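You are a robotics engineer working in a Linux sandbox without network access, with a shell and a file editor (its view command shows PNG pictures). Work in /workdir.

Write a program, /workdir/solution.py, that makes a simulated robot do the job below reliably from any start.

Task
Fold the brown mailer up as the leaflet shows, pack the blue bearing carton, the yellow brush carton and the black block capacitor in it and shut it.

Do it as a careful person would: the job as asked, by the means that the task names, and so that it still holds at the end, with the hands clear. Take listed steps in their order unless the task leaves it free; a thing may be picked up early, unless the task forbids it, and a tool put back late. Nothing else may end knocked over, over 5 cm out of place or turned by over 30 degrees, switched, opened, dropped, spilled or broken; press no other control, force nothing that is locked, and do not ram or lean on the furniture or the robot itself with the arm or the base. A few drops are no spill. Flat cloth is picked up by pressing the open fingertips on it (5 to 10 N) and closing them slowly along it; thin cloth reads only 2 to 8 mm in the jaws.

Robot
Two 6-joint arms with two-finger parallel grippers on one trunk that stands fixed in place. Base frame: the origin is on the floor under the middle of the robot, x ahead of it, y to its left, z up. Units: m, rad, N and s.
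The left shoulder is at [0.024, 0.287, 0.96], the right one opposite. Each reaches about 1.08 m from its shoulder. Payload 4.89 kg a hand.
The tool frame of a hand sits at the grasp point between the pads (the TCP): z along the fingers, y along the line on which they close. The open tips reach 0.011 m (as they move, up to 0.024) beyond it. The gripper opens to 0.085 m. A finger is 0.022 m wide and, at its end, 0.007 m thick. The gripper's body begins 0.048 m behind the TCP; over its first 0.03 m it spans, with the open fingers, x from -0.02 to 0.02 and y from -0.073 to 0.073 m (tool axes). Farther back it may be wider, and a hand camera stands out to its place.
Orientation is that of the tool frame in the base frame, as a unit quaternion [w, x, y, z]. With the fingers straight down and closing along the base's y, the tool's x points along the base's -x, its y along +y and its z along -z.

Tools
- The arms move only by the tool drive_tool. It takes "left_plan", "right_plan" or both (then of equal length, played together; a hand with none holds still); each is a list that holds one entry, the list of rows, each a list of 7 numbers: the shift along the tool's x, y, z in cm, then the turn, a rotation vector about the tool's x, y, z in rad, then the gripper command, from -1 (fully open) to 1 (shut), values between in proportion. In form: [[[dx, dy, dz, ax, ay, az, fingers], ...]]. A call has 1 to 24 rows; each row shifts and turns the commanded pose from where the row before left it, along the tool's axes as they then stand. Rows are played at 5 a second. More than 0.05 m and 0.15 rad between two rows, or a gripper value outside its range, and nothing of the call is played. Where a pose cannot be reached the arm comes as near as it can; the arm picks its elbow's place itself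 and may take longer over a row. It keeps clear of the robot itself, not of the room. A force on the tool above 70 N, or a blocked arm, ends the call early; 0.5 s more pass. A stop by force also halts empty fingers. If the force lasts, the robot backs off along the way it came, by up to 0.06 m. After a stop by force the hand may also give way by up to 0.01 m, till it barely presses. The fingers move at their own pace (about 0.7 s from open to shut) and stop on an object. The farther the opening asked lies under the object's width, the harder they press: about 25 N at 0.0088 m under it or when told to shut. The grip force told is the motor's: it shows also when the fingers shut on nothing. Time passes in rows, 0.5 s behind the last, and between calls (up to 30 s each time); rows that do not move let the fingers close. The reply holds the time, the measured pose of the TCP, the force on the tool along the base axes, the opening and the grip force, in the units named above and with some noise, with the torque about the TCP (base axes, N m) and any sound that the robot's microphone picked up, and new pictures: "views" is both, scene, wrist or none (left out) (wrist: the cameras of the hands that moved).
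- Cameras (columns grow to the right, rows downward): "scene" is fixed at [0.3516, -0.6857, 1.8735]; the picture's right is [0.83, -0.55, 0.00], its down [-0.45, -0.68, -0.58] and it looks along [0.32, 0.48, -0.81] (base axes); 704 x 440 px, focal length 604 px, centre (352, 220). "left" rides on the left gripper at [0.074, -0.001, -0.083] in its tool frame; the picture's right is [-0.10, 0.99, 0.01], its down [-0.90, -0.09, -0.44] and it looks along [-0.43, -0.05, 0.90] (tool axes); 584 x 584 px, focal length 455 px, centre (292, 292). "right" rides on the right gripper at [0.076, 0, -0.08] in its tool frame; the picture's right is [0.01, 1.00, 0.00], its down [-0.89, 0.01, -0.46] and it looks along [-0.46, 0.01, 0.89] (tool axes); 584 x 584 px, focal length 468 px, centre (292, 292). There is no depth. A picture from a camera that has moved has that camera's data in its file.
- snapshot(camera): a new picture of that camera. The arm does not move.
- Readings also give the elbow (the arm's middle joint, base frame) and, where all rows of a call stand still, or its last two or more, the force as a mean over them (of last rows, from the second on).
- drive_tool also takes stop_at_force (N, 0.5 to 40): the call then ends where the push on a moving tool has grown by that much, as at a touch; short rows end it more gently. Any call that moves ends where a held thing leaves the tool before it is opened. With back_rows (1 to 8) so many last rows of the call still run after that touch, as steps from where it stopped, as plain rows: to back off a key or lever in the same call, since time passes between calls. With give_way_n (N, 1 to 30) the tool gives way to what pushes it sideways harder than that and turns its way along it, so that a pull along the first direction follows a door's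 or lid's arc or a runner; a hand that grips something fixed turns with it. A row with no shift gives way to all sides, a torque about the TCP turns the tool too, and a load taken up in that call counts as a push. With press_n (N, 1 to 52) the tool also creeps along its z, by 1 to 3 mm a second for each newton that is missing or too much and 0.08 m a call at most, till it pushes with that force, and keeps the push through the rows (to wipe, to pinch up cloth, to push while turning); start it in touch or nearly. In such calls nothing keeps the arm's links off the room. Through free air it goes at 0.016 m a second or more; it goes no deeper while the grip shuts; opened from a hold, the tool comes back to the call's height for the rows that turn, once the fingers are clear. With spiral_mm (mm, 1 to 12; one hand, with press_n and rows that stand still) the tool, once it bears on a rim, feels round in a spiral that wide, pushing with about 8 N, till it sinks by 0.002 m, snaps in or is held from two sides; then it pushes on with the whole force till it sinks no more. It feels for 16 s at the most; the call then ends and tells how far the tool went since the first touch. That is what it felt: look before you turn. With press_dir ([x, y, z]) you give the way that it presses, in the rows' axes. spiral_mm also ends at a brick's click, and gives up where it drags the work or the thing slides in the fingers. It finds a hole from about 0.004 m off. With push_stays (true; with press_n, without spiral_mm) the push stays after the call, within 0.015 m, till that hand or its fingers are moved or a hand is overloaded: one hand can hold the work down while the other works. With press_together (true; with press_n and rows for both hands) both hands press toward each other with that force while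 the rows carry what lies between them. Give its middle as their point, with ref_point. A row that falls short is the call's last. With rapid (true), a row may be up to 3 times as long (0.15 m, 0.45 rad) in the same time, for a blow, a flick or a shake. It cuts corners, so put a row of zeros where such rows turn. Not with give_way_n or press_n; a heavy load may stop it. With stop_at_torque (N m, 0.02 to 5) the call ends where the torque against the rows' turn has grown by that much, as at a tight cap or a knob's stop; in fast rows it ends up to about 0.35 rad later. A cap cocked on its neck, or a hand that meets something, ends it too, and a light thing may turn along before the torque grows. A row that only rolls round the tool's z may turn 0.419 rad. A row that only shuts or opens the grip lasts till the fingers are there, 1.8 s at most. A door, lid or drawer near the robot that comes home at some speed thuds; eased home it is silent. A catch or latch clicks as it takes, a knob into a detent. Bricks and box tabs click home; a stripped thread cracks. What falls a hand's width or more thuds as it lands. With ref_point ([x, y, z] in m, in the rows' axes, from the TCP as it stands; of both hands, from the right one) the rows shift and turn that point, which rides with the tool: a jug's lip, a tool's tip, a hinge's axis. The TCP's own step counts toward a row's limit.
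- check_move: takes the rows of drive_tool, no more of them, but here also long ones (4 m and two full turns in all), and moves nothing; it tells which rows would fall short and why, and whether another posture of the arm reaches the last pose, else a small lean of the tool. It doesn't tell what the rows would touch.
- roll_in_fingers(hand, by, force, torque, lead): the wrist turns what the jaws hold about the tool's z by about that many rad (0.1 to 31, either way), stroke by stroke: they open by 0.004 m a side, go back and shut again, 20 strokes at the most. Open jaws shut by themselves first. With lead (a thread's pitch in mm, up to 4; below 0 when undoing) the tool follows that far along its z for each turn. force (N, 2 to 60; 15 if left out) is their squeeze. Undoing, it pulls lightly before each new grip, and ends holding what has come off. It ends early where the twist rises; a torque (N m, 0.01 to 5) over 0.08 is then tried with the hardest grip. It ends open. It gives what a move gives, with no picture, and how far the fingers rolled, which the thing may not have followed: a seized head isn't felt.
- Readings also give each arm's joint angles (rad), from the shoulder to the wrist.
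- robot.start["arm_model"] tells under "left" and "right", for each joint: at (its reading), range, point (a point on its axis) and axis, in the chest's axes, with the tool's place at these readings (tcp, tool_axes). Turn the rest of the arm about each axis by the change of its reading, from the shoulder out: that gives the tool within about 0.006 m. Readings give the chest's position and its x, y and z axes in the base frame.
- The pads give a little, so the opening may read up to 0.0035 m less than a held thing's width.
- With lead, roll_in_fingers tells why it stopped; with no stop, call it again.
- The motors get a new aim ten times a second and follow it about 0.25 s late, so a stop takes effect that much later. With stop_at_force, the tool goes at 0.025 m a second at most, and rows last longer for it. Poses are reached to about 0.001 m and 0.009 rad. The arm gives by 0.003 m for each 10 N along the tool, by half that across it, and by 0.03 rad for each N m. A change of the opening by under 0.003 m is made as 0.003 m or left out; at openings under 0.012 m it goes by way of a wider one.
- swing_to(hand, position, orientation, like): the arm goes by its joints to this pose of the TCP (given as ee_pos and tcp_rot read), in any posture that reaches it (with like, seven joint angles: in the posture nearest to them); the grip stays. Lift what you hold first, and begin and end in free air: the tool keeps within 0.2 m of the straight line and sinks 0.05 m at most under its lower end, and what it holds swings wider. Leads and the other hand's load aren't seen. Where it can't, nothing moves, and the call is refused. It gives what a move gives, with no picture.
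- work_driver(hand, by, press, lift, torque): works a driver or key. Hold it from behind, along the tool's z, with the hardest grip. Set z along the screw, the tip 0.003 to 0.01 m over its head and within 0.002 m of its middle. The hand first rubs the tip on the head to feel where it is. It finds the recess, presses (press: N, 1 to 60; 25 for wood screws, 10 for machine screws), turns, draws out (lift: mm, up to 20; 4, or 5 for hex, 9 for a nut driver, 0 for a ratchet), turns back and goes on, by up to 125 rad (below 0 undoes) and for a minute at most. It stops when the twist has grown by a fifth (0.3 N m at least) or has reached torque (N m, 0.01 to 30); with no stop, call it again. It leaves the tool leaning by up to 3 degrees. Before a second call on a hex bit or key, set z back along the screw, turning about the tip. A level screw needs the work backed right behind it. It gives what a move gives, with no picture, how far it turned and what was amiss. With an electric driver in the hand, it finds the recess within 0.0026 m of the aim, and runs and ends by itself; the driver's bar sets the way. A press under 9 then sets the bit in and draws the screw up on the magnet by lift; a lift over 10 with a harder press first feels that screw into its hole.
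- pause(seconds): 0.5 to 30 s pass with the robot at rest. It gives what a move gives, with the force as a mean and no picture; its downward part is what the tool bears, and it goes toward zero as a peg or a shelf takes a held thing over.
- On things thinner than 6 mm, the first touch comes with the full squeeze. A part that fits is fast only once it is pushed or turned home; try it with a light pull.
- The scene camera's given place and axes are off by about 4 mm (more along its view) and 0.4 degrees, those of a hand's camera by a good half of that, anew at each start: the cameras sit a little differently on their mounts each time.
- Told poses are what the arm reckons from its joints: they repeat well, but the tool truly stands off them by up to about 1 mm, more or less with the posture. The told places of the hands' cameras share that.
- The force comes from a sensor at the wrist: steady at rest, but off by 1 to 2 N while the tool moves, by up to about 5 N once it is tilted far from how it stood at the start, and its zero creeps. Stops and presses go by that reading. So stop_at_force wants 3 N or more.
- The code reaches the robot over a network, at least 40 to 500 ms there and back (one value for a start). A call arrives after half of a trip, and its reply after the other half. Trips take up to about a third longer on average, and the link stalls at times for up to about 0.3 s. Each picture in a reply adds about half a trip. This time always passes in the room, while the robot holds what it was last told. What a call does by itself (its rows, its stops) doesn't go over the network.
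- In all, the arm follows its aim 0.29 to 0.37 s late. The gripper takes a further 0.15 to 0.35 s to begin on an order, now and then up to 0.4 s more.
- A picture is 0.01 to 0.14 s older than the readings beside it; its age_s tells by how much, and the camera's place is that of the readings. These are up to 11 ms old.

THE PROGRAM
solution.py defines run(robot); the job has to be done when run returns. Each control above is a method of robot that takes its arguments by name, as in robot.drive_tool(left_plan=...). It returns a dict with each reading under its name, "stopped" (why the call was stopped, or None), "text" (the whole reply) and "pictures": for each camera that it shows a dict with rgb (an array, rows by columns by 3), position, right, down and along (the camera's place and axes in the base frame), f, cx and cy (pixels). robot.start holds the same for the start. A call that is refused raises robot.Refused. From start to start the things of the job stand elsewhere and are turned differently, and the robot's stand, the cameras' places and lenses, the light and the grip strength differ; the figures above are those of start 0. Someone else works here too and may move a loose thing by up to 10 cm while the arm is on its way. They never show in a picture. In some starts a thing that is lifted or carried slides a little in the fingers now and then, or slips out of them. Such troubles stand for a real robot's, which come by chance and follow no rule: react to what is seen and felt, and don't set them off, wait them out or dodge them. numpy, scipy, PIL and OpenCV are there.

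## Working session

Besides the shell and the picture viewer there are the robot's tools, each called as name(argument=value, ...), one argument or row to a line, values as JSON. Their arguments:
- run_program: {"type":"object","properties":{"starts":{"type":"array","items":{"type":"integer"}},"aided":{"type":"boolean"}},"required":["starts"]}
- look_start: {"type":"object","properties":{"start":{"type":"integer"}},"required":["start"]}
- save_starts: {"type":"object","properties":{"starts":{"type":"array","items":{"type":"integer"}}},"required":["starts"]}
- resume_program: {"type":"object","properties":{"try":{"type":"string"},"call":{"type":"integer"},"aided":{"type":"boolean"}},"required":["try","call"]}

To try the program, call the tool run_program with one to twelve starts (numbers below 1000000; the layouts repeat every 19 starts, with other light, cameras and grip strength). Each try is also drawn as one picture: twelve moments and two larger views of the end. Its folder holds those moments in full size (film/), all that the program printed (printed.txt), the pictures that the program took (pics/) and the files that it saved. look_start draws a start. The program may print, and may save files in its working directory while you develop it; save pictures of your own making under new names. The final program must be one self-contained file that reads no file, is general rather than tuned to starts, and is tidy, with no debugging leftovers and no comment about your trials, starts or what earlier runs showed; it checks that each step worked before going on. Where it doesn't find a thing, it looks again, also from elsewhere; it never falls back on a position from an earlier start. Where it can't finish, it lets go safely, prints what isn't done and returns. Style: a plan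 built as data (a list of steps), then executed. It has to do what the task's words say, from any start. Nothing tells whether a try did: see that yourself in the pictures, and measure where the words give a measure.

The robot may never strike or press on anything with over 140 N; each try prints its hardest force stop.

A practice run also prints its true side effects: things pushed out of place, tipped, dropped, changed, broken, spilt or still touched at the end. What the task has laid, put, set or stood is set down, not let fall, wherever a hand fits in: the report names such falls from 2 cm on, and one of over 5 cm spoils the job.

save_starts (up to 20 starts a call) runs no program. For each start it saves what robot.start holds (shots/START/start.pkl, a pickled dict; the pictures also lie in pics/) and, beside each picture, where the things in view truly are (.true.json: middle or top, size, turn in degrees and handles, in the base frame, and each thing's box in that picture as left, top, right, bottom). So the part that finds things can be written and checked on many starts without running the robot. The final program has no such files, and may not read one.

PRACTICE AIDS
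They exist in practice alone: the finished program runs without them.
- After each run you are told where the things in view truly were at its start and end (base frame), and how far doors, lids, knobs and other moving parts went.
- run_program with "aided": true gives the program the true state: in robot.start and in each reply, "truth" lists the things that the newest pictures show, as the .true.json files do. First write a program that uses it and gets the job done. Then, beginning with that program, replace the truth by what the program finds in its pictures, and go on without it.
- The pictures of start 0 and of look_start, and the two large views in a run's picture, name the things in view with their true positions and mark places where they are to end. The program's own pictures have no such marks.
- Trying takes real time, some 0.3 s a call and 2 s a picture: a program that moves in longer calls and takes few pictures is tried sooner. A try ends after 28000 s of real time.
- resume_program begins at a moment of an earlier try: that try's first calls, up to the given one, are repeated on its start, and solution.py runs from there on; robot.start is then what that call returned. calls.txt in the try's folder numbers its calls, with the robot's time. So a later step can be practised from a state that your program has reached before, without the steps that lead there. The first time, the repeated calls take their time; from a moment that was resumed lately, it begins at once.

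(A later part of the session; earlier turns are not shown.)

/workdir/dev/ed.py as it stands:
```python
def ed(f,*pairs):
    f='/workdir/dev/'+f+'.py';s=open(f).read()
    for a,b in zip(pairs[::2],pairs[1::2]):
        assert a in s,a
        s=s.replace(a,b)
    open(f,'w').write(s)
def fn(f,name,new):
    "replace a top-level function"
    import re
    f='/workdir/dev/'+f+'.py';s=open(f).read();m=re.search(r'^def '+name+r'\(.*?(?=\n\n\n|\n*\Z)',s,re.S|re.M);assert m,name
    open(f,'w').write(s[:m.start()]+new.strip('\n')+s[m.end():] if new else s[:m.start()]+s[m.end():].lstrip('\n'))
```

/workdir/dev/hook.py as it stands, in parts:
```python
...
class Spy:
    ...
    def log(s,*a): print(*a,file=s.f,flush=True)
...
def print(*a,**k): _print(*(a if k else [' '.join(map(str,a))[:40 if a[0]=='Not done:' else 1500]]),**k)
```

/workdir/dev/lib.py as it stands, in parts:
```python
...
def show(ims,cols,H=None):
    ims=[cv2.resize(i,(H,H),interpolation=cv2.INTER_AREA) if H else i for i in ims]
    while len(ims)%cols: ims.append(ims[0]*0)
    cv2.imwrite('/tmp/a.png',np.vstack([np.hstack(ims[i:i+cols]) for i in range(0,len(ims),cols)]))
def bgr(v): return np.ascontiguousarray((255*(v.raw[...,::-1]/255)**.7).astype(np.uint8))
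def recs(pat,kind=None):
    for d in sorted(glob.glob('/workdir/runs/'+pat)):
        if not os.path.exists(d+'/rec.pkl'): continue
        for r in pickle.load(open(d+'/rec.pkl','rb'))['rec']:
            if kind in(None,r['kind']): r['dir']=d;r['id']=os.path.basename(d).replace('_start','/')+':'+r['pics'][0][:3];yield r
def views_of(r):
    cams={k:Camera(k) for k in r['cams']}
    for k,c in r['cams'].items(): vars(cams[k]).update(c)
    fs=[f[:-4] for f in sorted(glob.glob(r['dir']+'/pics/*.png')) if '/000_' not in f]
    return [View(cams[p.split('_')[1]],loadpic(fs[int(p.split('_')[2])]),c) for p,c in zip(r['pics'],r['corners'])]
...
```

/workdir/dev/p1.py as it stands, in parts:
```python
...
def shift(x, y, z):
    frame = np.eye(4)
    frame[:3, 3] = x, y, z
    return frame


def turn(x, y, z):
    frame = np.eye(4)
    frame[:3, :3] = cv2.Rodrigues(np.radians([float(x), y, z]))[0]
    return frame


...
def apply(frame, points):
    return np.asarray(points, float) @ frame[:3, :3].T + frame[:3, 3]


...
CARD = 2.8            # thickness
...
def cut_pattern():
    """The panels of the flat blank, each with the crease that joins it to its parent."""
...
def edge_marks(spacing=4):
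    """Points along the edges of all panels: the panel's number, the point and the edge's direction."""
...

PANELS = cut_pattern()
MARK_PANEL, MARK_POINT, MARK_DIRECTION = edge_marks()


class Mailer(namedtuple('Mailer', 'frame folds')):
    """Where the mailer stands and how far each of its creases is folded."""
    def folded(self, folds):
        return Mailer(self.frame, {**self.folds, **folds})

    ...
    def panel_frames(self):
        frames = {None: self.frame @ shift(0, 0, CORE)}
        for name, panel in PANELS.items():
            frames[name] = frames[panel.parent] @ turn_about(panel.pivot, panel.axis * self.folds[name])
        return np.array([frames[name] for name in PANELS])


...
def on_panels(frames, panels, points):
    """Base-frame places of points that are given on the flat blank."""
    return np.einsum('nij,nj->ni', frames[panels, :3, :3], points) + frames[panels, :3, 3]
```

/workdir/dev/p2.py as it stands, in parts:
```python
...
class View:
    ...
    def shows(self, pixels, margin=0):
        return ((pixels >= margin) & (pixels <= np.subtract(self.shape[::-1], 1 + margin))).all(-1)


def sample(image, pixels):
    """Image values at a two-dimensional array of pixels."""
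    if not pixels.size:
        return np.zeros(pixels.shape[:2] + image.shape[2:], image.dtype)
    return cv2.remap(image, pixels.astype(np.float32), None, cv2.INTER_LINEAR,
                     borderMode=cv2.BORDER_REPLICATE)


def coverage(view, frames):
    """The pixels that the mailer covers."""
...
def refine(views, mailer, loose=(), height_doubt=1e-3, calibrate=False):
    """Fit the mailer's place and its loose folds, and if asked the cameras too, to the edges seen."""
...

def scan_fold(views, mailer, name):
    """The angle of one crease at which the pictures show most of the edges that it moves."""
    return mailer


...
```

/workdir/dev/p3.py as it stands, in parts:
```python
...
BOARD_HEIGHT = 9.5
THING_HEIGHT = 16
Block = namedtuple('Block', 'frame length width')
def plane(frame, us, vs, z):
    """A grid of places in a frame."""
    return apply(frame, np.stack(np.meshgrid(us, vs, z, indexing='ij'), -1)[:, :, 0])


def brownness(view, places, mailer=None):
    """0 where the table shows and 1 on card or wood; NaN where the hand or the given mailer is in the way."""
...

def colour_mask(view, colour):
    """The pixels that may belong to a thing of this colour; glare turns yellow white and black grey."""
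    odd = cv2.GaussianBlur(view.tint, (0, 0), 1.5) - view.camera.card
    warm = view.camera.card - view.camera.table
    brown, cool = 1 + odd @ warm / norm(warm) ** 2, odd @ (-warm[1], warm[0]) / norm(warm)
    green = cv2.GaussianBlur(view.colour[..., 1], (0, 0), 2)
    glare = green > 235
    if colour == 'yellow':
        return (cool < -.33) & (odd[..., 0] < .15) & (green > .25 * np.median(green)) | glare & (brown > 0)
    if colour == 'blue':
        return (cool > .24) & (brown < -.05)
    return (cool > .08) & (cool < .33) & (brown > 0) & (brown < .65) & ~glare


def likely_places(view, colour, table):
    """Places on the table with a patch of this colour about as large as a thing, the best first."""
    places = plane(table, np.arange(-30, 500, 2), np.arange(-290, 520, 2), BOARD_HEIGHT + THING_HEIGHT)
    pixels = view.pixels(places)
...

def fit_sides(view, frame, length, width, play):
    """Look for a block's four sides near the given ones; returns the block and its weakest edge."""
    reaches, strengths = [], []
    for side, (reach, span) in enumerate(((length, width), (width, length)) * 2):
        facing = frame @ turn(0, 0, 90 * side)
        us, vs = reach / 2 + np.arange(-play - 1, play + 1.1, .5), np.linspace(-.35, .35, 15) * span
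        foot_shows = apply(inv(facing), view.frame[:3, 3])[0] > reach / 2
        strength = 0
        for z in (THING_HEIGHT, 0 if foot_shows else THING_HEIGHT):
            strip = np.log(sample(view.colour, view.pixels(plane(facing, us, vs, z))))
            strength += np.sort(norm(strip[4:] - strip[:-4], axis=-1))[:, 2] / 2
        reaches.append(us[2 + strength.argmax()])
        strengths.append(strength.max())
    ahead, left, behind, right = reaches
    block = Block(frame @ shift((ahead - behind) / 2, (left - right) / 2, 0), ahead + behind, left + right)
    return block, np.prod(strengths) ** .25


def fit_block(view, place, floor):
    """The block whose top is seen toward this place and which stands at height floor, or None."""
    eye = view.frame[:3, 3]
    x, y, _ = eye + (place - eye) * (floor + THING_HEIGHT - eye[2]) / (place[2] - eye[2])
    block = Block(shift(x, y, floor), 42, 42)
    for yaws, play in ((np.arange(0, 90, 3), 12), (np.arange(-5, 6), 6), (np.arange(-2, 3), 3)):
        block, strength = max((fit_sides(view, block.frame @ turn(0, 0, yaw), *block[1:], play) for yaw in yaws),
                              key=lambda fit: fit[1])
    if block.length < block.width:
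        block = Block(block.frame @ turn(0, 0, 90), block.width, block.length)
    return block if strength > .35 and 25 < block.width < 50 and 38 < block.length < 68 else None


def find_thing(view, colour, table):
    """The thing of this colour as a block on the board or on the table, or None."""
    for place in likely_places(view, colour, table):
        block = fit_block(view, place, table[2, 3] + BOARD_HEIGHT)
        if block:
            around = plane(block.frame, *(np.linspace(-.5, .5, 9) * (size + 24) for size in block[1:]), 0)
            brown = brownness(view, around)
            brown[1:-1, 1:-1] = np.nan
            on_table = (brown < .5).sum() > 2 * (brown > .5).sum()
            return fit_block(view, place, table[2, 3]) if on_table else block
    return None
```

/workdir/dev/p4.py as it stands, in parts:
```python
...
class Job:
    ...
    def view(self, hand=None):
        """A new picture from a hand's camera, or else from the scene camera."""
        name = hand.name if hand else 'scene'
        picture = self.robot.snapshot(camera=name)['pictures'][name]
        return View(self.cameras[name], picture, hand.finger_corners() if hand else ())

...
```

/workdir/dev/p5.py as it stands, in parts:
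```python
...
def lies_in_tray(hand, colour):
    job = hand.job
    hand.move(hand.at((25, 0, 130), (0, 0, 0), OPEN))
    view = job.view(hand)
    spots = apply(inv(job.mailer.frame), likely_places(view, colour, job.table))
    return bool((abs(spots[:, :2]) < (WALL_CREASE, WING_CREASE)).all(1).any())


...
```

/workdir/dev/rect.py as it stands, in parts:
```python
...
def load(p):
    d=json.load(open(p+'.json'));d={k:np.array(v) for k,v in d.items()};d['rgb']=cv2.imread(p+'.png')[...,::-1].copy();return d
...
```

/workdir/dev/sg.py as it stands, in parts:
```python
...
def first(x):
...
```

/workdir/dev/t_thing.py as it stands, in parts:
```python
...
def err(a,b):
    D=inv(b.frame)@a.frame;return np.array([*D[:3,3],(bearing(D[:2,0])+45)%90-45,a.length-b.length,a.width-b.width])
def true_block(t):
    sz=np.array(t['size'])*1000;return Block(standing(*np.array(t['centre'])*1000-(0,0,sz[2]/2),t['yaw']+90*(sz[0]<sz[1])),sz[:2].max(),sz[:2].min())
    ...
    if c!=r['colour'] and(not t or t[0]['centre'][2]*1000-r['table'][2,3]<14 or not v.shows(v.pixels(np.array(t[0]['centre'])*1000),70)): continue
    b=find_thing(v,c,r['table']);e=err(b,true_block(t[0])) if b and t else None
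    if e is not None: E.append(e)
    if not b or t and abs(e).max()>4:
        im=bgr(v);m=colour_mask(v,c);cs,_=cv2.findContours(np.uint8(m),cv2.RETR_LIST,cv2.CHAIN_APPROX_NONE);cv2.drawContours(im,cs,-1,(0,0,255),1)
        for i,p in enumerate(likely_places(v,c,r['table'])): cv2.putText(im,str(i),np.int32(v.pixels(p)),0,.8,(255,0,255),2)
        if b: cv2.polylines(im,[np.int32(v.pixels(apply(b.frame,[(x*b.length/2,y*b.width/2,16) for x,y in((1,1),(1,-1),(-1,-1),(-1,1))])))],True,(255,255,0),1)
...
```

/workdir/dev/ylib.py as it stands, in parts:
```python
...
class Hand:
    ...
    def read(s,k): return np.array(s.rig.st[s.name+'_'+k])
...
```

```bash
cd /workdir && python3 - <<'E'
exec(open('dev/ed.py').read())
fn('p3','colour_mask','''
def colour_mask(view, colour):
    """1 at the pixels that may belong to a thing of this colour; glare turns yellow white and black grey."""
    odd = cv2.GaussianBlur(view.tint, (0, 0), 1.5) - view.camera.card
    warm = view.camera.card - view.camera.table
    brown, cool = 1 + odd @ warm / norm(warm) ** 2, odd @ (-warm[1], warm[0]) / norm(warm)
    green = cv2.GaussianBlur(view.colour[..., 1], (0, 0), 2)
    glare = (green > 235) & (brown > 0)
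    if colour == 'yellow':
        mask = (glare | (cool < -.33) & (odd[..., 0] < .15) & (green > .25 * np.median(green))
                | (cool < .08) & (brown > .3) & (brown + cool < .8) & (green > 170))
    elif colour == 'blue':
        mask = (cool > .24) & (brown < -.05)
    else:
        mask = (cool > .08) & (cool < .33) & (brown > 0) & (brown < .65) & ~glare
    return np.float32(mask & ~view.hidden)
''')
fn('p3','likely_places','''
def likely_places(view, mask, table):
    """Places on the table where the mask has a patch about as large as a thing, the best first."""
    places = plane(table, np.arange(-30, 500, 2), np.arange(-290, 520, 2), BOARD_HEIGHT + THING_HEIGHT)
    pixels = view.pixels(places)
    patch = cv2.morphologyEx(sample(mask, pixels) * view.shows(pixels), cv2.MORPH_CLOSE, np.ones((5, 5)))
    score = cv2.GaussianBlur(patch, (0, 0), 8) - 1.3 * cv2.GaussianBlur(patch, (0, 0), 20)
    peaks = (score == cv2.dilate(score, np.ones((19, 19)))) & (score > .15)
    return places[peaks][np.argsort(-score[peaks])[:4]]
''')
fn('p3','fit_sides','''
def fit_sides(view, mask, block, play):
    """Look for a block's four sides near where they are given; returns it and the strength of its edges."""
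    reaches, strengths = [], []
    for side, (reach, span) in enumerate((block[1:], block[:0:-1]) * 2):
        facing = block.frame @ turn(0, 0, 90 * side)
        us, vs = reach / 2 + np.arange(-play - 1, play + 1.1, .5), np.linspace(-.35, .35, 15) * span
        outermost = 0 if apply(inv(facing), view.frame[:3, 3])[0] > reach / 2 else THING_HEIGHT
        strength = 0
        for z in (THING_HEIGHT, outermost):
            strip = np.log(sample(view.colour, view.pixels(plane(facing, us, vs, z))))
            strength += np.sort(norm(strip[4:] - strip[:-4], axis=-1))[:, 2] / 2
        strength *= 1 - .8 * sample(mask, view.pixels(plane(facing, us[2:-2] + 3, vs, outermost))).mean(1)
        reaches.append(us[2 + strength.argmax()])
        strengths.append(strength.max())
    ahead, left, behind, right = reaches
    frame = block.frame @ shift((ahead - behind) / 2, (left - right) / 2, 0)
    return Block(frame, ahead + behind, left + right), np.prod(strengths) ** .25
''')
fn('p3','fit_block','''
def fit_block(view, mask, place, floor):
    """The block whose top is seen toward this place and which stands at height floor, or None."""
    eye = view.frame[:3, 3]
    x, y, _ = eye + (place - eye) * (floor + THING_HEIGHT - eye[2]) / (place[2] - eye[2])
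    block = Block(shift(x, y, floor), 42, 42)
    for yaws, play in ((np.arange(0, 90, 3), 14), (np.arange(-5, 6), 8), (np.arange(-2, 3), 3)):
        fits = [fit_sides(view, mask, block._replace(frame=block.frame @ turn(0, 0, yaw)), play) for yaw in yaws]
        block, strength = max(fits, key=lambda fit: fit[1])
    if block.length < block.width:
        block = Block(block.frame @ turn(0, 0, 90), block.width, block.length)
    top = plane(block.frame, *(np.linspace(-.4, .4, 12) * size for size in block[1:]), THING_HEIGHT)
    plausible = strength > .25 and 25 < block.width < 50 and 38 < block.length < 68
    return block if plausible and sample(mask, view.pixels(top)).mean() > .5 else None
''')
ed('p3',"""    for place in likely_places(view, colour, table):
        block = fit_block(view, place,""","""    mask = colour_mask(view, colour)
    for place in likely_places(view, mask, table):
        block = fit_block(view, mask, place,""","fit_block(view, place, table[2, 3]) if","fit_block(view, mask, place, table[2, 3]) if")
ed('p5',"likely_places(view, colour, job.table)","likely_places(view, colour_mask(view, colour), job.table)")
E
sed -i "s/likely_places(v,c,/likely_places(v,m,/" dev/t_thing.py
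python3 dev/t_thing.py '04[89]*' all
```

```text
048/1009:184 black [-85.63 155.23   1.35 -35.    15.5    5.  ]
74 [-1.1   1.62  0.47 -0.54 -0.24 -0.76] [ 9.98 17.99  0.63  4.08  1.97  0.86]
```

View /tmp/a.png

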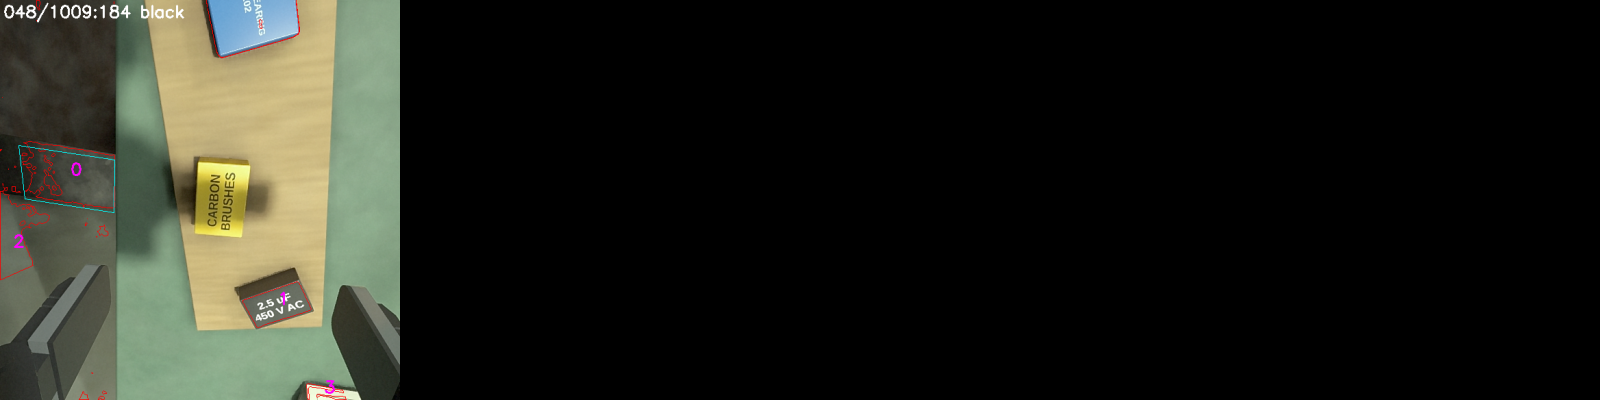

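```bash
cd /workdir && python3 - <<'E'
exec(open('dev/ed.py').read())
ed('p3',"""    else:
        mask = (cool > .08) & (cool < .33) & (brown > 0) & (brown < .65) & ~glare
""","""    elif colour == 'black':
        mask = (cool > .08) & (cool < .33) & (brown > 0) & (brown < .65) & ~glare
    else:
        mask = (cool < .07) & (abs(brown - .5) > .25) & (green > .25 * np.median(green))
""",'"""1 at the pixels that may belong to a thing of this colour; glare turns yellow white and black grey."""',
'''"""1 where a thing of this colour, or with None the bare table or board, may be.

    The lamp's glare turns yellow white and black grey.
    """''',
"    return block if plausible and sample(mask, view.pixels(top)).mean() > .5 else None","    return block, strength * (plausible and sample(mask, view.pixels(top)).mean() > .5)",
"plausible = strength > .25 and 25","plausible = 25",
'stands at height floor, or None."""','stands at height floor, and how well it fits."""')
fn('p3','find_thing','''
def find_thing(view, colour, table):
    """The thing of this colour as a block on the board or on the table, or None."""
    mask, bare = colour_mask(view, colour), colour_mask(view, None)
    ring = np.pad(np.zeros((7, 7), bool), 1, constant_values=True)
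    best, best_fit = None, .25
    for place in likely_places(view, mask, table):
        block, fit = fit_block(view, mask, place, table[2, 3] + BOARD_HEIGHT)
        around = plane(block.frame, *(np.linspace(-.5, .5, 9) * (size + 30) for size in block[1:]), 6)[ring][None]
        ground = brownness(view, around)[sample(bare, view.pixels(around)) > .5]
        if (ground < .5).sum() > 2 * (ground > .5).sum():
            block, fit = fit_block(view, mask, place, table[2, 3])
        if fit > best_fit and len(ground) > .55 * ring.sum():
            best, best_fit = block, fit
    return best
''')
E
python3 dev/t_thing.py '04[89]*' all
cat > /tmp/t4.py <<'E'
exec(open('/workdir/dev/t_thing.py').read().split('for r in recs')[0])
import collections,time;C=collections.Counter()
for r in recs('04[89]*','track'):
    if not r['step'].startswith(('pack','let the tray','fold in the right','lift the right')): continue
    T=pickle.load(open(r['dir']+'/rec.pkl','rb'))['states'][5]['job']['table']
    for v in views_of(r):
        if v.camera.name=='left': continue
        for c in('yellow','black','blue'):
            t=[t for n,t in r['truth'].items() if n.startswith(c) and 'size' in t]
            b=find_thing(v,c,T);e=err(b,true_block(t[0])) if b and t else None
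            k='none' if not b else 'false' if not t else 'ok' if abs(e[:2]).max()<6 else 'bad';C[v.camera.name,c,bool(t),k]+=1
            if k in('false','bad'): print(r['id'],v.camera.name,c,k,e,apply(inv(T),b.frame[:3,3]))
print(sorted(C.items()))
E
time python3 /tmp/t4.py
```

```text
74 [ 0.07 -0.45  0.47 -0.07 -0.45 -0.84] [1.31 0.7  0.63 0.6  0.7  0.53]
049/1000:276 right blue bad [-1.12  8.12  6.55  0.    6.   -3.  ] [ 82.62 193.05   9.5 ]
049/1017:185 scene yellow bad [ -4.41  27.44 -39.45   7.   -17.    -8.  ] [ 58.22 124.23   0.  ]
[(('right', 'black', True, 'none'), 30), (('right', 'blue', True, 'bad'), 1), (('right', 'blue', True, 'none'), 24), (('right', 'blue', True, 'ok'), 5), (('right', 'yellow', True, 'none'), 24), (('right', 'yellow', True, 'ok'), 6), (('scene', 'black', True, 'none'), 41), (('scene', 'black', True, 'ok'), 7), (('scene', 'blue', True, 'none'), 31), (('scene', 'blue', True, 'ok'), 17), (('scene', 'yellow', True, 'bad'), 1), (('scene', 'yellow', True, 'none'), 35), (('scene', 'yellow', True, 'ok'), 12)]
real	0m46.980s
user	0m46.986s
sys	0m0.204s
```

```bash
cd /workdir; ls runs | head -60 | tr '\n' ' '; ls runs/038_start9 runs/038_start9/pics; cat runs/038_start9/printed.txt | cut -c1-220 | head -40; cat runs/038_start3/printed.txt | cut -c1-220 | head -30; cat dev/kin.py
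```

```text
002_start0 003_start0 004_start0 005_start0 006_start0 007_start0 008_start0 009_start0 010_start0 010_start1 010_start12 010_start13 010_start16 010_start3 010_start8 010_start9 011_start9 012_start9 013_start0 014_start0 015_start0 016_start0 017_start0 018_start0 019_start0 020_start0 021_start0 022_start0 023_start0 024_start0 025_start0 026_start0 027_start0 028_start0 029_start0 030_start0 031_start0 032_start0 033_start0 034_start0 035_start0 036_start0 037_start3 037_start9 038_start3 038_start9 039_start0 040_start0 041_start0 042_start0 043_start0 044_start0 045_start13 045_start16 045_start2 045_start8 047_start1009 048_start1009 049_start1000 049_start1003 runs/038_start9:
calls.txt
film
film.png
pics
printed.txt
solution.py

runs/038_start9/pics:
000_left.json
000_left.png
000_right.json
000_right.png
000_scene.json
000_scene.png
087_scene.json
087_scene.png
088_right.json
088_right.png
20 312 [ -23.9 -442.8 1375.9] [ 20.1 -11.8   0.  142.1] ['the right forearm leant on something, up to 24 N']
0 324 [ -12.  -412.9 1378.9] [  0.1  -9.8   0.  140.6] ['the right forearm leant on something, up to 9 N']
-15 332 [  -1.1 -396.3 1379.9] [-15.1  -8.8   0.  140.1] ['the right forearm leant on something, up to 40 N']
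-30 332 [   7.9 -382.2 1379.9] [-30.1  -8.7   0.  140. ] ['the right forearm leant on something, up to 16 N']
STOP t 73.8 L[537.2 275.8 972.7] F[-0.7 0.4 -0.2] w85.1 R[ 388.5 -550.1 869.3] F[-0.2 0.3 -0.5] w85.1
-45 336 [  15.  -367.1 1378.9] [-44.   -9.4   0.  140.2] ['the right forearm leant on something, up to 70 N', 'stopped in row 1 (right hand): the arm was blocked (forearm on something outside); the commanded pose is now 
-60 332 [  34.  -362.  1379.9] [-59.9  -8.6   0.  139.6] ['the right forearm leant on something, up to 31 N']
STOP t 3.1 L[ 512.  228.3 1026.9] F[ 0.7 -0.2 -0.1] w85.3 R[ 322.5 -272.6 869.3] F[-0.5 0.1 0.4] w85.3
turn 20 ['the right forearm leant on something, up to 18 N', 'stopped in row 13 (right hand): the arm was blocked (forearm on something outside); the commanded pose is now the measured one']
STOP t 5.0 L[ 511.2 229.8 1027.1] F[ 0.6 -0.3 0.2] w85.3 R[ 314.9 -259.8 870.7] F[-0.7 0.4 -0.2] w85.3
20 280 [ -81.6 -428.  1360. ] [  6.  -19.6   0.  147. ] ['the right forearm leant on something, up to 56 N', 'stopped in row 3 (right hand): the arm was blocked; the commanded pose is now the measured one']
STOP t 7.0 L[ 511.5 230.7 1026.8] F[ 0.1 -0.3 0.1] w85.3 R[ 306.2 -249.5 870.6] F[ 0. -0.2 -0.6] w85.3
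import numpy as np,pickle,json
from scipy.spatial.transform import Rotation as Rot
AM=pickle.load(open('/workdir/shots/0/start.pkl','rb'))['arm_model']
LAY=[]
for s in range(19):
    t=[t for t in json.load(open(f'/workdir/shots/{s}/pics/000_scene.true.json'))['things'] if t['name']=='brown mailer'][0]
    LAY.append((*t['centre'][:2],t['foot_top_z'][0],t['yaw']+90))
def arm(h,p,R):
    "returns slack (m), wrist sine, list of capsules"
    s=1 if h=='left' else -1
    S=np.array([.06,.42*s,.96]);W=p-.242*R[:,2];d=W-S
    r=np.hypot(d[0],d[1]);az=np.arctan2(d[1],d[0])+s*np.arcsin(.134/r)
    e=np.array([np.cos(az),np.sin(az),0]);n=np.array([-e[1],e[0],0])
    k=np.cross(R[:,2],n);sn=np.linalg.norm(k);k/=sn
    J5=W-.1*k;J4=J5+s*.127*n
    a,b=(J4-S)@e,J4[2]-S[2];D=np.hypot(a,b)
    ang=np.arctan2(b,a)+np.arccos(np.clip((D*D+.425**2-.392**2)/(2*D*.425),-1,1))
    E=S+.425*(np.cos(ang)*e+[0,0,np.sin(ang)])
    return .817-D,sn,[(E,J4,.042),(J4+s*.05*n,J5,.042),(J5-.05*k,W,.042),(W-.05*R[:,2],p-.11*R[:,2],.042)]
def balls(h,p,R,w):
    out=[]
    for a,b,r in arm(h,p,R)[2]:
        n=int(np.linalg.norm(b-a)/.02)+2
        out+=[(*x,r) for x in np.linspace(a,b,n)]
    rc=11+np.sqrt(57.5**2-(37-(85.4-w)/2)**2)-44
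    L=[(76,0,-84,19),(50,0,-98,10),(-40,8,-80,16),(-40,-8,-80,16),(-40,0,-100,20),(0,0,-85,35)]
    for s in(-1,1):
        L+=[(0,s*(w/2+5),rc-z,11) for z in(11,22,33)]+[(0,s*(w/2+18),rc-48,16),(0,s*(w/4+35),-48,15),(0,s*(50+w/12),-66-w/8,14)]
    out+=[(*(p+R@np.array(l[:3])/1000),l[3]/1000) for l in L]
    return np.array(out)
def gap(A,B): return (np.linalg.norm(A[:,None,:3]-B[None,:,:3],axis=2)-A[:,None,3]-B[None,:,3]).min()
if __name__=='__main__':
    from xlib import *
    print(arm('left',np.array([.9191,-.0797,.9197]),rot_of([.216,0,.976,.001]))[:2],arm('left',np.array([.7105,.0223,1.0468]),rot_of([-.196,.002,.981,0]))[:2])
    print(arm('right',np.array([.5409,-.4256,.9941]),DOWN)[2][0][0]*1000)
# front edge x at y=0, yaw, left edge y
TAB=[(588,2,372),(586,-.5,456),(625,7,466),(595,5,505),(627,4,487),(616,-3,361),(645,-4,350),(652,0,416),(680,-6.5,338),(646,3,527),(641,-2,500),(628,.5,388),(614,-4,393),(640,-5,290),(649,-2,392),(633,-5,305),(634,3,455),(649,0,434),(603,0,360)]
BOARD=[-261,-185,-160,-90,-165,-280,-310,-270,-292,-95,-186,-235,-270,-340,-250,-335,-170,-215,-270]
TAB=[(*t,b) for t,b in zip(TAB,BOARD)]
```

```bash
cd /workdir && ls runs/011_start9/pics runs/012_start9/pics runs/037_start3/pics runs/037_start9/pics runs/038_start3/pics | tr '\n' ' ' | sed 's/[0-9_a-z]*\.json//g'; tail -32 runs/038_start9/solution.py | cut -c1-240; python3 - <<'E'
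import pickle,numpy as np
np.set_printoptions(precision=3,suppress=True)
for s in(3,9,1010,1016):
    d=pickle.load(open(f'/workdir/shots/{s}/start.pkl','rb'));print(s,d['right_ee_pos'],np.degrees(d['right_joint angles']).round(),d['right_elbow'],d['left_ee_pos'])
a=d['arm_model']['right']
for k in a: print(k,np.array(a[k]))
E
```

```text
runs/011_start9/pics:  000_left.png  000_right.png  000_scene.png  002_left.png  004_left.png  runs/012_start9/pics:  000_left.png  000_right.png  000_scene.png  002_left.png  005_left.png  007_left.png  runs/037_start3/pics:  000_left.png  000_right.png  000_scene.png  013_scene.png  014_right.png  runs/037_start9/pics:  000_left.png  000_right.png  000_scene.png  033_scene.png  034_right.png  runs/038_start3/pics:  000_left.png  000_right.png  000_scene.png  002_scene.png  003_right.png  005_scene.png  006_right.png  008_scene.png  009_right.png         for c in cams or('scene',):
            r=s.r.snapshot(camera=getattr(c,'name',c))
            for t in r.get('truth',[]): s.th[t['name']]=t;seen[t['name']]=t
        for a,b in SHORT.items():
            if 'brown mailer '+a in seen: s.ang[b]=seen['brown mailer '+a]['now']
        m=seen.get('brown mailer')
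        if seen: print('     box',*((s.F.T@(np.array(m['centre'])*1000-s.o),m['yaw']+90,m['tilt']) if m else ()),' '.join(f"{b}={seen['brown mailer '+a]['now']:.0f}" for a,b in SHORT.items() if 'brown mailer '+a in seen and abs(seen['brown 
def hold(h,p,o,w,depth=10,above=40,tag='hold'):
    h.go(h.low((*p,above),o,w),h.low((*p,7),o,w),step=30)
    press(h,4.2+depth,tag,depth)
def press(h,dz,tag='',depth=10):
    p,R,w=h.aim;d=p[:2]-[60,420*h.side];d/=np.linalg.norm(d)
    h.go((p-[*(d*depth*.12),dz],R,w),step=4,tag=tag)
def release(h,dz=20):
    w=h.aim[2];h.go(h.by((0,0,dz),min(85,w+6) if w else 0),step=4)
def wait(x,t): x.st=x.r.pause(seconds=t)
def run(robot):
    x=Rig(robot,(0,0,0,0));R=x.R
    S=np.array([60,-420,0.]);z=880
    def pose(az,r): return (S+r*np.array([cos(az),sin(az),0])+134*np.array([-sin(az),cos(az),0])+[0,0,z],turn(0,0,az)@DOWN,85)
    a0=np.degrees(R.read('joint angles')[0]);r0=270
    for az in (20,0,-15,-30,-45,-60):
        try: R.go(*[pose(a,r0) for a in np.linspace(a0,az,6)]);a0=az
        except SystemExit: pass
        if x.odd: print('turn',az,x.odd)
        for r in range(r0+10,560,4):
            p=pose(az,r)
            try: R.go(p)
            except SystemExit: break
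            if x.odd: break
        print(az,r,R.read('elbow')*1000,np.degrees(R.read('joint angles')[:4]),x.odd)
        R.go(pose(az,r0),step=10)
3 [0.3632, -0.3924, 1.068] [-21. -31.   0. 123.  92.  90. -21.] [-0.142, -0.3362, 1.3251] [0.5122, 0.2283, 1.0379]
9 [0.3273, -0.2859, 0.9642] [  0. -29.   0. 138. 109.  90.   0.] [-0.1441, -0.413, 1.333] [0.5372, 0.2762, 0.9838]
1010 [0.3639, -0.3931, 1.0676] [-21. -31.   0. 123.  92.  90. -21.] [-0.1411, -0.336, 1.3251] [0.6805, 0.3903, 0.9592]
1016 [0.3831, -0.282, 0.9639] [  1. -18.   0. 132. 114.  90.   1.] [-0.074, -0.4149, 1.3631] [0.612, 0.2196, 0.9821]
at [ 0.013 -0.321  0.     2.305  1.983  1.571  0.012]
range [[-2.967  2.967]
 [-1.658  1.955]
 [ 0.     0.   ]
 [ 0.035  2.862]
 [-1.152  4.765]
 [-2.967  2.967]
 [-3.054  3.054]]
point [[ 0.06  -0.42   0.   ]
 [ 0.058 -0.282  0.   ]
 [ 0.058 -0.282  0.   ]
 [-0.074 -0.415  0.403]
 [ 0.285 -0.41   0.246]
 [ 0.283 -0.283  0.246]
 [ 0.383 -0.282  0.146]]
axis [[ 0.     0.     1.   ]
 [-0.013  1.     0.   ]
 [ 0.     0.     0.   ]
 [-0.013  1.     0.   ]
 [ 0.013 -1.     0.   ]
 [-1.    -0.013  0.001]
 [-0.001  0.    -1.   ]]
slides [False False False False False False False]
tcp [ 0.383 -0.282  0.004]
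tool_axes [[-1.    -0.     0.001]
 [-0.     1.     0.   ]
 [-0.001  0.    -1.   ]]
```

```bash
cd /workdir && cat > /tmp/t5.py <<'E'
exec(open('/workdir/dev/lib.py').read())
ims=[]
for p in('011_start9/pics/002_left','011_start9/pics/004_left','012_start9/pics/002_left','012_start9/pics/005_left','012_start9/pics/007_left'):
    ims.append(cv2.resize(cv2.imread(f'/workdir/runs/{p}.png'),(352,352)))
top=np.hstack(ims)
b=[cv2.resize(cv2.imread(f'/workdir/shots/{s}/pics/000_scene.png'),(880,550)) for s in(3,9)]
cv2.imwrite('/tmp/a.png',(255*(np.vstack([top,np.hstack(b)])/255)**.7).astype(np.uint8))
E
python3 /tmp/t5.py
```

```text
(no output)
```

View /tmp/a.png

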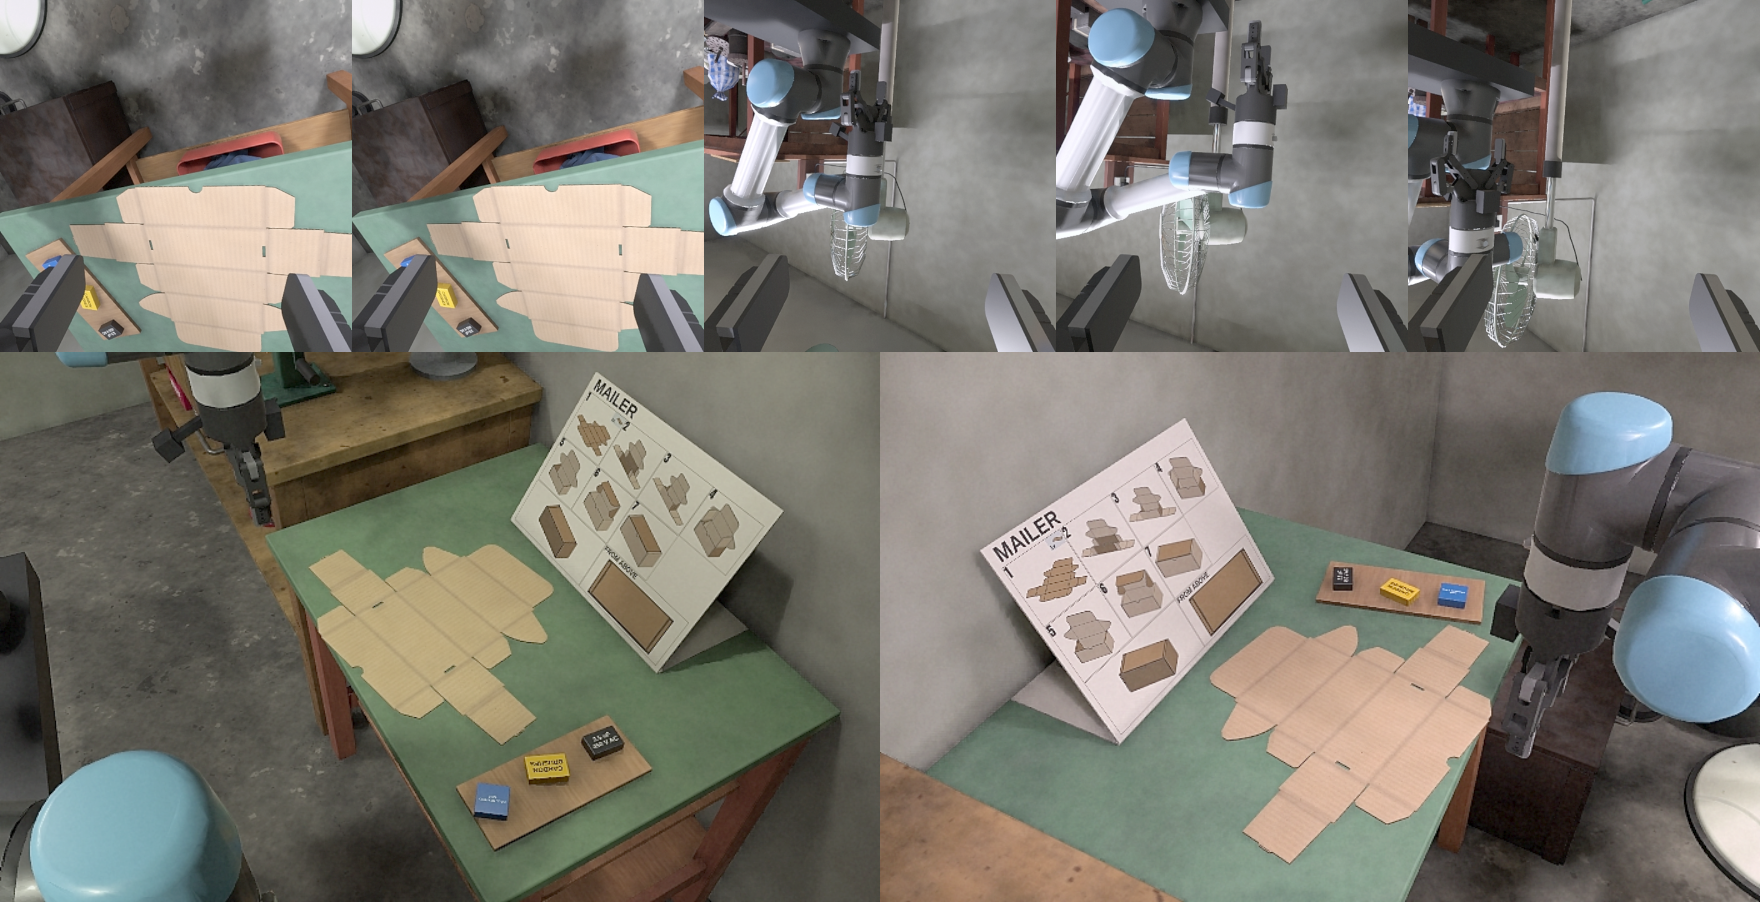

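```bash
cd /workdir
cat > /tmp/t6.py <<'E'
exec(open('/workdir/dev/lib.py').read())
ims=[]
for r in recs('049_start1012','track'):
    if r['measure']:
        v=views_of(r)[-1];im=bgr(v);cv2.putText(im,r['id'][-3:]+' '+r['measure'][0],(5,30),0,1,(255,255,255),2);ims.append(im)
show(ims,6,320)
E
python3 /tmp/t6.py
```

```text
(no output)
```

View /tmp/a.png

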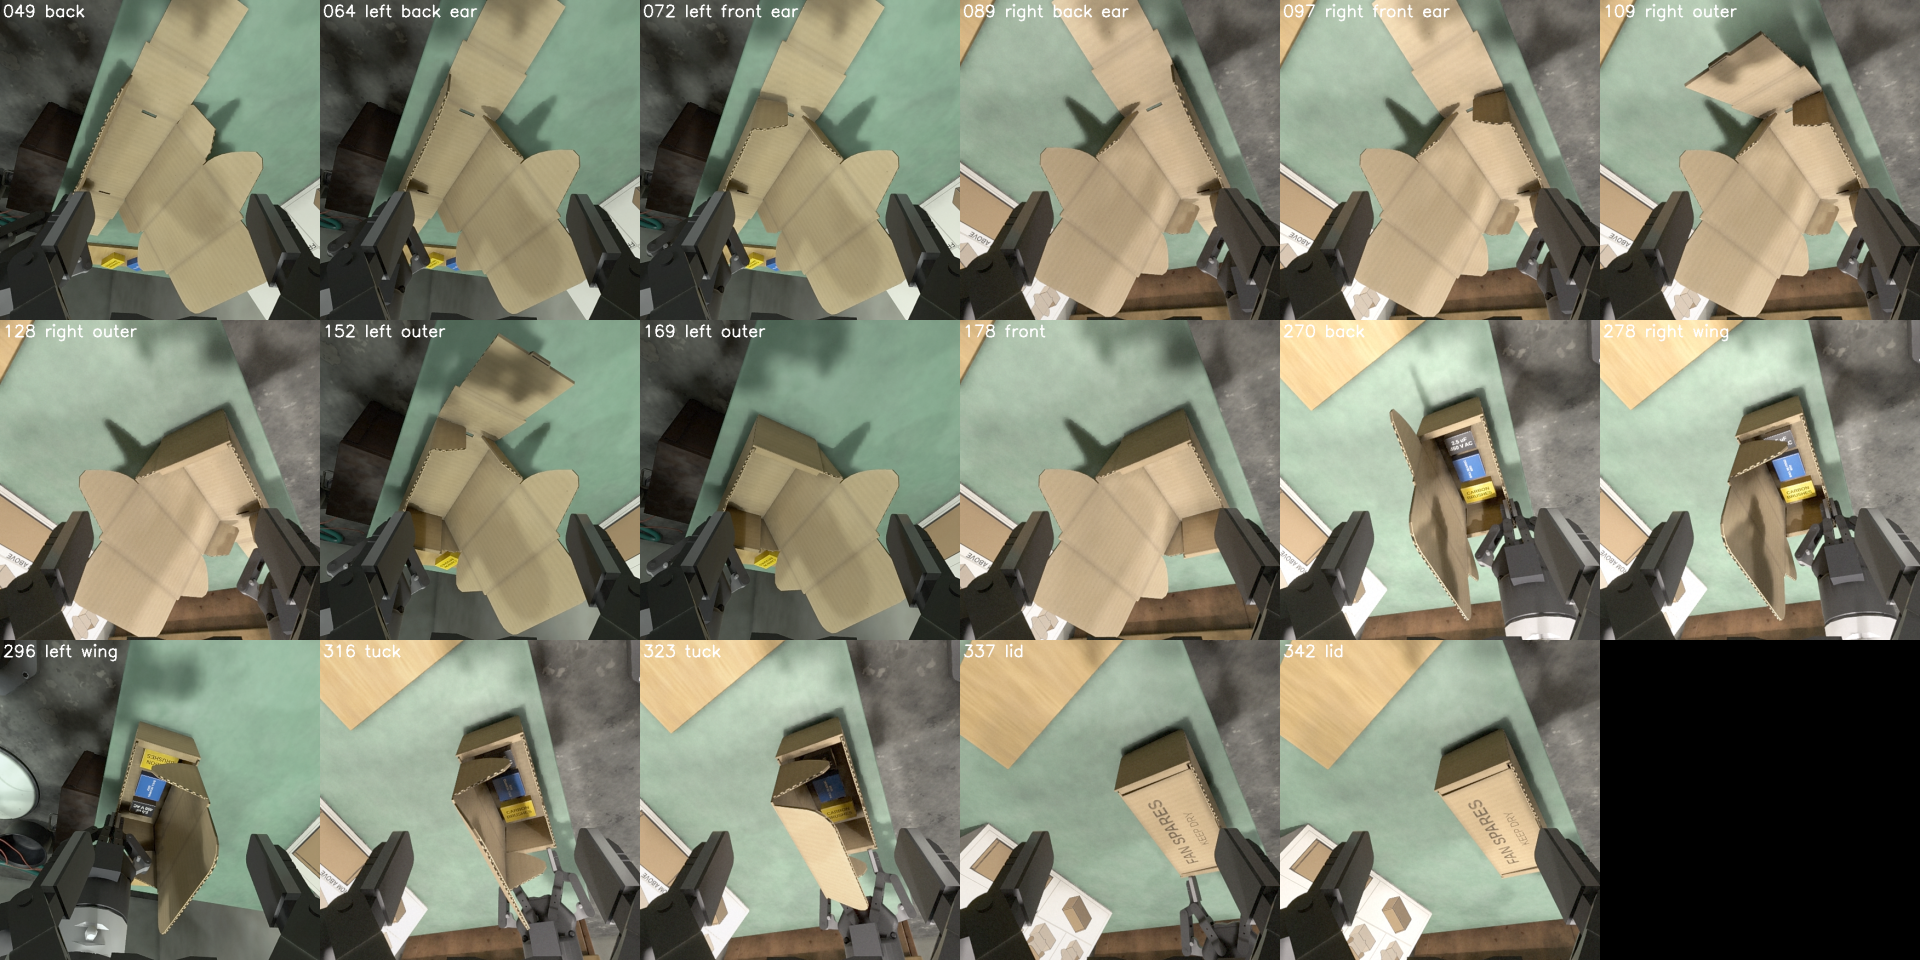

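```bash
cd /workdir && python3 - <<'E'
exec(open('dev/ed.py').read())
fn('p2','scan_fold','''
def unobscured(view, frames, places):
    """Which of these places no panel hides from the camera."""
    clear = np.ones(len(places), bool)
    for frame, panel in zip(inv(frames), PANELS.values()):
        eye, ends = apply(frame, view.frame[:3, 3]), apply(frame, places)
        for i in np.flatnonzero(clear & (ends[:, 2] * np.sign(eye[2]) < -CARD)):
            crossing = eye + (ends[i] - eye) * eye[2] / (eye[2] - ends[i, 2])
            clear[i] = cv2.pointPolygonTest(np.float32(panel.outline[:, :2]), crossing[:2], False) < 0
    return clear


def edge_evidence(view, mailer, marks):
    """How far the picture shows edges of any kind at these marks; those without one count against it."""
    frames = mailer.panel_frames()
    places, ahead = (on_panels(frames, MARK_PANEL[marks], MARK_POINT[marks] + step * MARK_DIRECTION[marks])
                     for step in (0, 1))
    pixels = view.pixels(places)
    across = (view.pixels(ahead) - pixels)[:, ::-1] * (1, -1)
    length = norm(across, axis=1) + 1e-9
    line = pixels[:, None] + np.arange(-3, 4)[:, None] * (across.T / length).T[:, None]
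    profile = np.log(sample(view.colour, line) + 10)
    contrast = norm(profile[:, 2:] - profile[:, :-2], axis=-1).max(1)
    seen = view.shows(pixels) & ~sample(np.uint8(view.hidden), line).any(1) & unobscured(view, frames, places)
    return (length * (np.minimum(contrast / .2, 1) - .6))[seen].sum()


def scan_fold(views, mailer, name):
    """The mailer with one crease at the angle at which the pictures show the edges of the panels it moves."""
    moved = []
    for part, panel in PANELS.items():
        moved += [part] if part == name or panel.parent in moved else []
    marks = np.isin(list(PANELS), moved)[MARK_PANEL]
    angles = np.arange(-6, 121, 1.5)
    scores = [sum(edge_evidence(view, mailer.folded({name: angle}), marks) for view in views) for angle in angles]
    return mailer.folded({name: angles[np.convolve(scores, (1, 2, 1), 'same').argmax()]})
''')
E
cat > dev/t_scan.py <<'E'
exec(open('/workdir/dev/lib.py').read())
import collections,time
R=list(recs(sys.argv[1],'track'));O=collections.defaultdict(list);t0=time.time()
for i,r in enumerate(R):
    for name in r['measure']:
        for tag,q in(('after',r),('before',R[i-1])):
            V=views_of(q);m=Mailer(*q['prior']);m=refine(V,m,[k for k in('back','lid','tuck') if m.folds['back']])
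            if tag=='before': m=m._replace(folds=r['prior'][1])
            O[r['step'][:28],tag].append(f"{scan_fold(V,m,name).folds[name]:.0f}/{q['true'][1][name]:.0f}" if q['true'] else f"{scan_fold(V,m,name).folds[name]:.0f}")
for k,v in O.items(): print(*k,*v)
print(time.time()-t0)
E
python3 dev/t_scan.py '04[89]*'
```

```text
fold up the back wall after 114/60 57/59 58/59 58/60 114/60 114/60
fold up the back wall before 0/2 0/1 0/2 0/1 0/1 0/1
fold in the left back ear after 72/75 72/75 70/75 72/75 70/75 66/75
fold in the left back ear before 4/0 4/0 -2/0 4/0 4/0 4/0
fold in the left front ear after 70/74 69/75 69/73 70/76 69/74 70/73
fold in the left front ear before -3/0 -2/0 -3/0 -3/0 -4/0 -3/0
fold in the right back ear after 75/75 70/75 69/75 70/75 70/75 72/75
fold in the right back ear before 2/0 6/0 4/0 4/0 -2/0 4/0
fold in the right front ear after 74/74 72/77 72/74 75/75 70/75 70/74
fold in the right front ear before -3/0 2/0 -3/0 -2/0 -3/0 -2/0
lift the right side flap after 66/42 64/37 66/37 64/37 64/37 66/37
lift the right side flap before 64/0 64/0 64/0 0/0 63/0 2/0
roll the right side wall in after 88/90 88/90 88/90 88/90 88/90 88/90
roll the right side wall in before 66/42 64/37 62/37 60/37 62/37 63/37
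lift the left side flap after 38/42 38/37 64/37 38/37 63/37 63/37
lift the left side flap before 0/0 2/0 2/0 0/0 0/0 2/0
roll the left side wall in after 88/90 88/90 90/90 90/90 88/90 88/90
roll the left side wall in before 63/42 64/37 64/37 66/37 63/37 60/37
let the tray stand by itself after 88/90 82/90 88/90 88/90 88/90 88/90
let the tray stand by itself before 88/90 86/90 88/90 88/90 82/90 84/90
stand the lid up after 106/91 90/91 92/91 105/91 90/91 106/91
stand the lid up before 112/62 60/60 60/60 60/59 118/60 60/60
fold in the right wing after 86/88 87/90 88/91 88/91 88/90 88/90
fold in the right wing before 0/0 0/0 0/0 0/0 0/0 2/0
fold in the left wing after 87/90 88/90 88/90 87/90 87/90 88/90
fold in the left wing before 2/0 2/0 2/0 2/0 0/0 0/0
bend the tuck flap after 27/27 27/27 26/27 27/27 27/27 27/27
bend the tuck flap before -4/1 -2/1 -2/1 -4/1 -3/1 -3/1
crease the tuck flap after 57/59 58/60 58/59 57/59 57/58 58/59
crease the tuck flap before 21/27 27/27 27/27 26/27 26/27 26/27
shut the lid after 90/91 96/91 93/91 88/91 88/91 92/91
shut the lid before 84/2 2/2 92/2 86/2 86/2 87/2
take the hands away after 93/91 90/91 93/91 93/91 90/91 93/91
take the hands away before 90/91 96/91 93/91 88/91 88/91 92/91
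164.37125873565674
```

```bash
cd /workdir && python3 - <<'E'
exec(open('dev/ed.py').read())
ed('p1','''PANELS = cut_pattern()
MARK_PANEL, MARK_POINT, MARK_DIRECTION = edge_marks()
''','''def lies_on(panel, point):
    return cv2.pointPolygonTest(np.float32(panel.outline[:, :2]), point[:2], True) > -.1


PANELS = cut_pattern()
MARK_PANEL, MARK_POINT, MARK_DIRECTION = edge_marks()
MARK_IS_CUT = np.array([sum(lies_on(panel, point) for panel in PANELS.values()) == 1 for point in MARK_POINT])
''')
ed('p2','''            crossing = eye + (ends[i] - eye) * eye[2] / (eye[2] - ends[i, 2])
            clear[i] = cv2.pointPolygonTest(np.float32(panel.outline[:, :2]), crossing[:2], False) < 0
''','''            clear[i] = not lies_on(panel, eye + (ends[i] - eye) * eye[2] / (eye[2] - ends[i, 2]))
''',"moved)[MARK_PANEL]","moved)[MARK_PANEL] & MARK_IS_CUT",
'''    scores = [sum(edge_evidence(view, mailer.folded({name: angle}), marks) for view in views) for angle in angles]
''','''    scores = np.zeros(len(angles))
    for view in views:
        like_card, like_table = (norm(view.tint - tint, axis=-1) < .12 for tint in (view.camera.card, view.camera.table))
        for i, angle in enumerate(angles):
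            frames = mailer.folded({name: angle}).panel_frames()
            covered = coverage(view, frames) > 0
            scores[i] += edge_evidence(view, frames, marks) + (like_card[covered].sum() - 2 * like_table[covered].sum()) / 60
''','''def edge_evidence(view, mailer, marks):''','''def edge_evidence(view, frames, marks):''','''against it."""
    frames = mailer.panel_frames()
''','''against it."""
''')
E
python3 dev/t_scan.py '04[89]*'
```

```text
fold up the back wall after 60/60 58/59 60/59 58/60 60/60 60/60
fold up the back wall before 0/2 0/1 0/2 0/1 0/1 0/1
fold in the left back ear after 72/75 72/75 70/75 72/75 70/75 66/75
fold in the left back ear before 2/0 -2/0 -2/0 0/0 0/0 -2/0
fold in the left front ear after 70/74 69/75 69/73 70/76 69/74 70/73
fold in the left front ear before 0/0 0/0 0/0 -2/0 -2/0 2/0
fold in the right back ear after 75/75 70/75 70/75 70/75 70/75 72/75
fold in the right back ear before 0/0 2/0 0/0 0/0 -2/0 2/0
fold in the right front ear after 74/74 72/77 72/74 75/75 70/75 70/74
fold in the right front ear before 0/0 2/0 -2/0 -2/0 -3/0 -2/0
lift the right side flap after 38/42 46/37 38/37 44/37 45/37 45/37
lift the right side flap before 0/0 0/0 0/0 0/0 0/0 0/0
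roll the right side wall in after 90/90 90/90 90/90 88/90 90/90 90/90
roll the right side wall in before 34/42 40/37 34/37 39/37 34/37 40/37
lift the left side flap after 38/42 38/37 38/37 38/37 38/37 45/37
lift the left side flap before 0/0 0/0 0/0 0/0 0/0 0/0
roll the left side wall in after 90/90 90/90 90/90 90/90 90/90 90/90
roll the left side wall in before 34/42 34/37 16/37 34/37 34/37 39/37
let the tray stand by itself after 88/90 90/90 88/90 90/90 90/90 90/90
let the tray stand by itself before 90/90 90/90 90/90 90/90 90/90 90/90
stand the lid up after 92/91 90/91 92/91 90/91 90/91 90/91
stand the lid up before 62/62 60/60 60/60 60/59 60/60 60/60
fold in the right wing after 86/88 87/90 88/91 88/91 88/90 88/90
fold in the right wing before 0/0 0/0 0/0 0/0 0/0 0/0
fold in the left wing after 87/90 88/90 88/90 87/90 87/90 88/90
fold in the left wing before 0/0 0/0 2/0 0/0 0/0 0/0
bend the tuck flap after 27/27 27/27 27/27 27/27 27/27 27/27
bend the tuck flap before -3/1 -2/1 0/1 -4/1 -3/1 -3/1
crease the tuck flap after 57/59 58/60 57/59 57/59 57/58 57/59
crease the tuck flap before 24/27 27/27 27/27 26/27 24/27 24/27
shut the lid after 88/91 86/91 88/91 88/91 87/91 86/91
shut the lid before 3/2 3/2 3/2 2/2 3/2 2/2
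take the hands away after 88/91 90/91 87/91 88/91 88/91 87/91
take the hands away before 88/91 86/91 87/91 87/91 88/91 86/91
178.8794732093811
```

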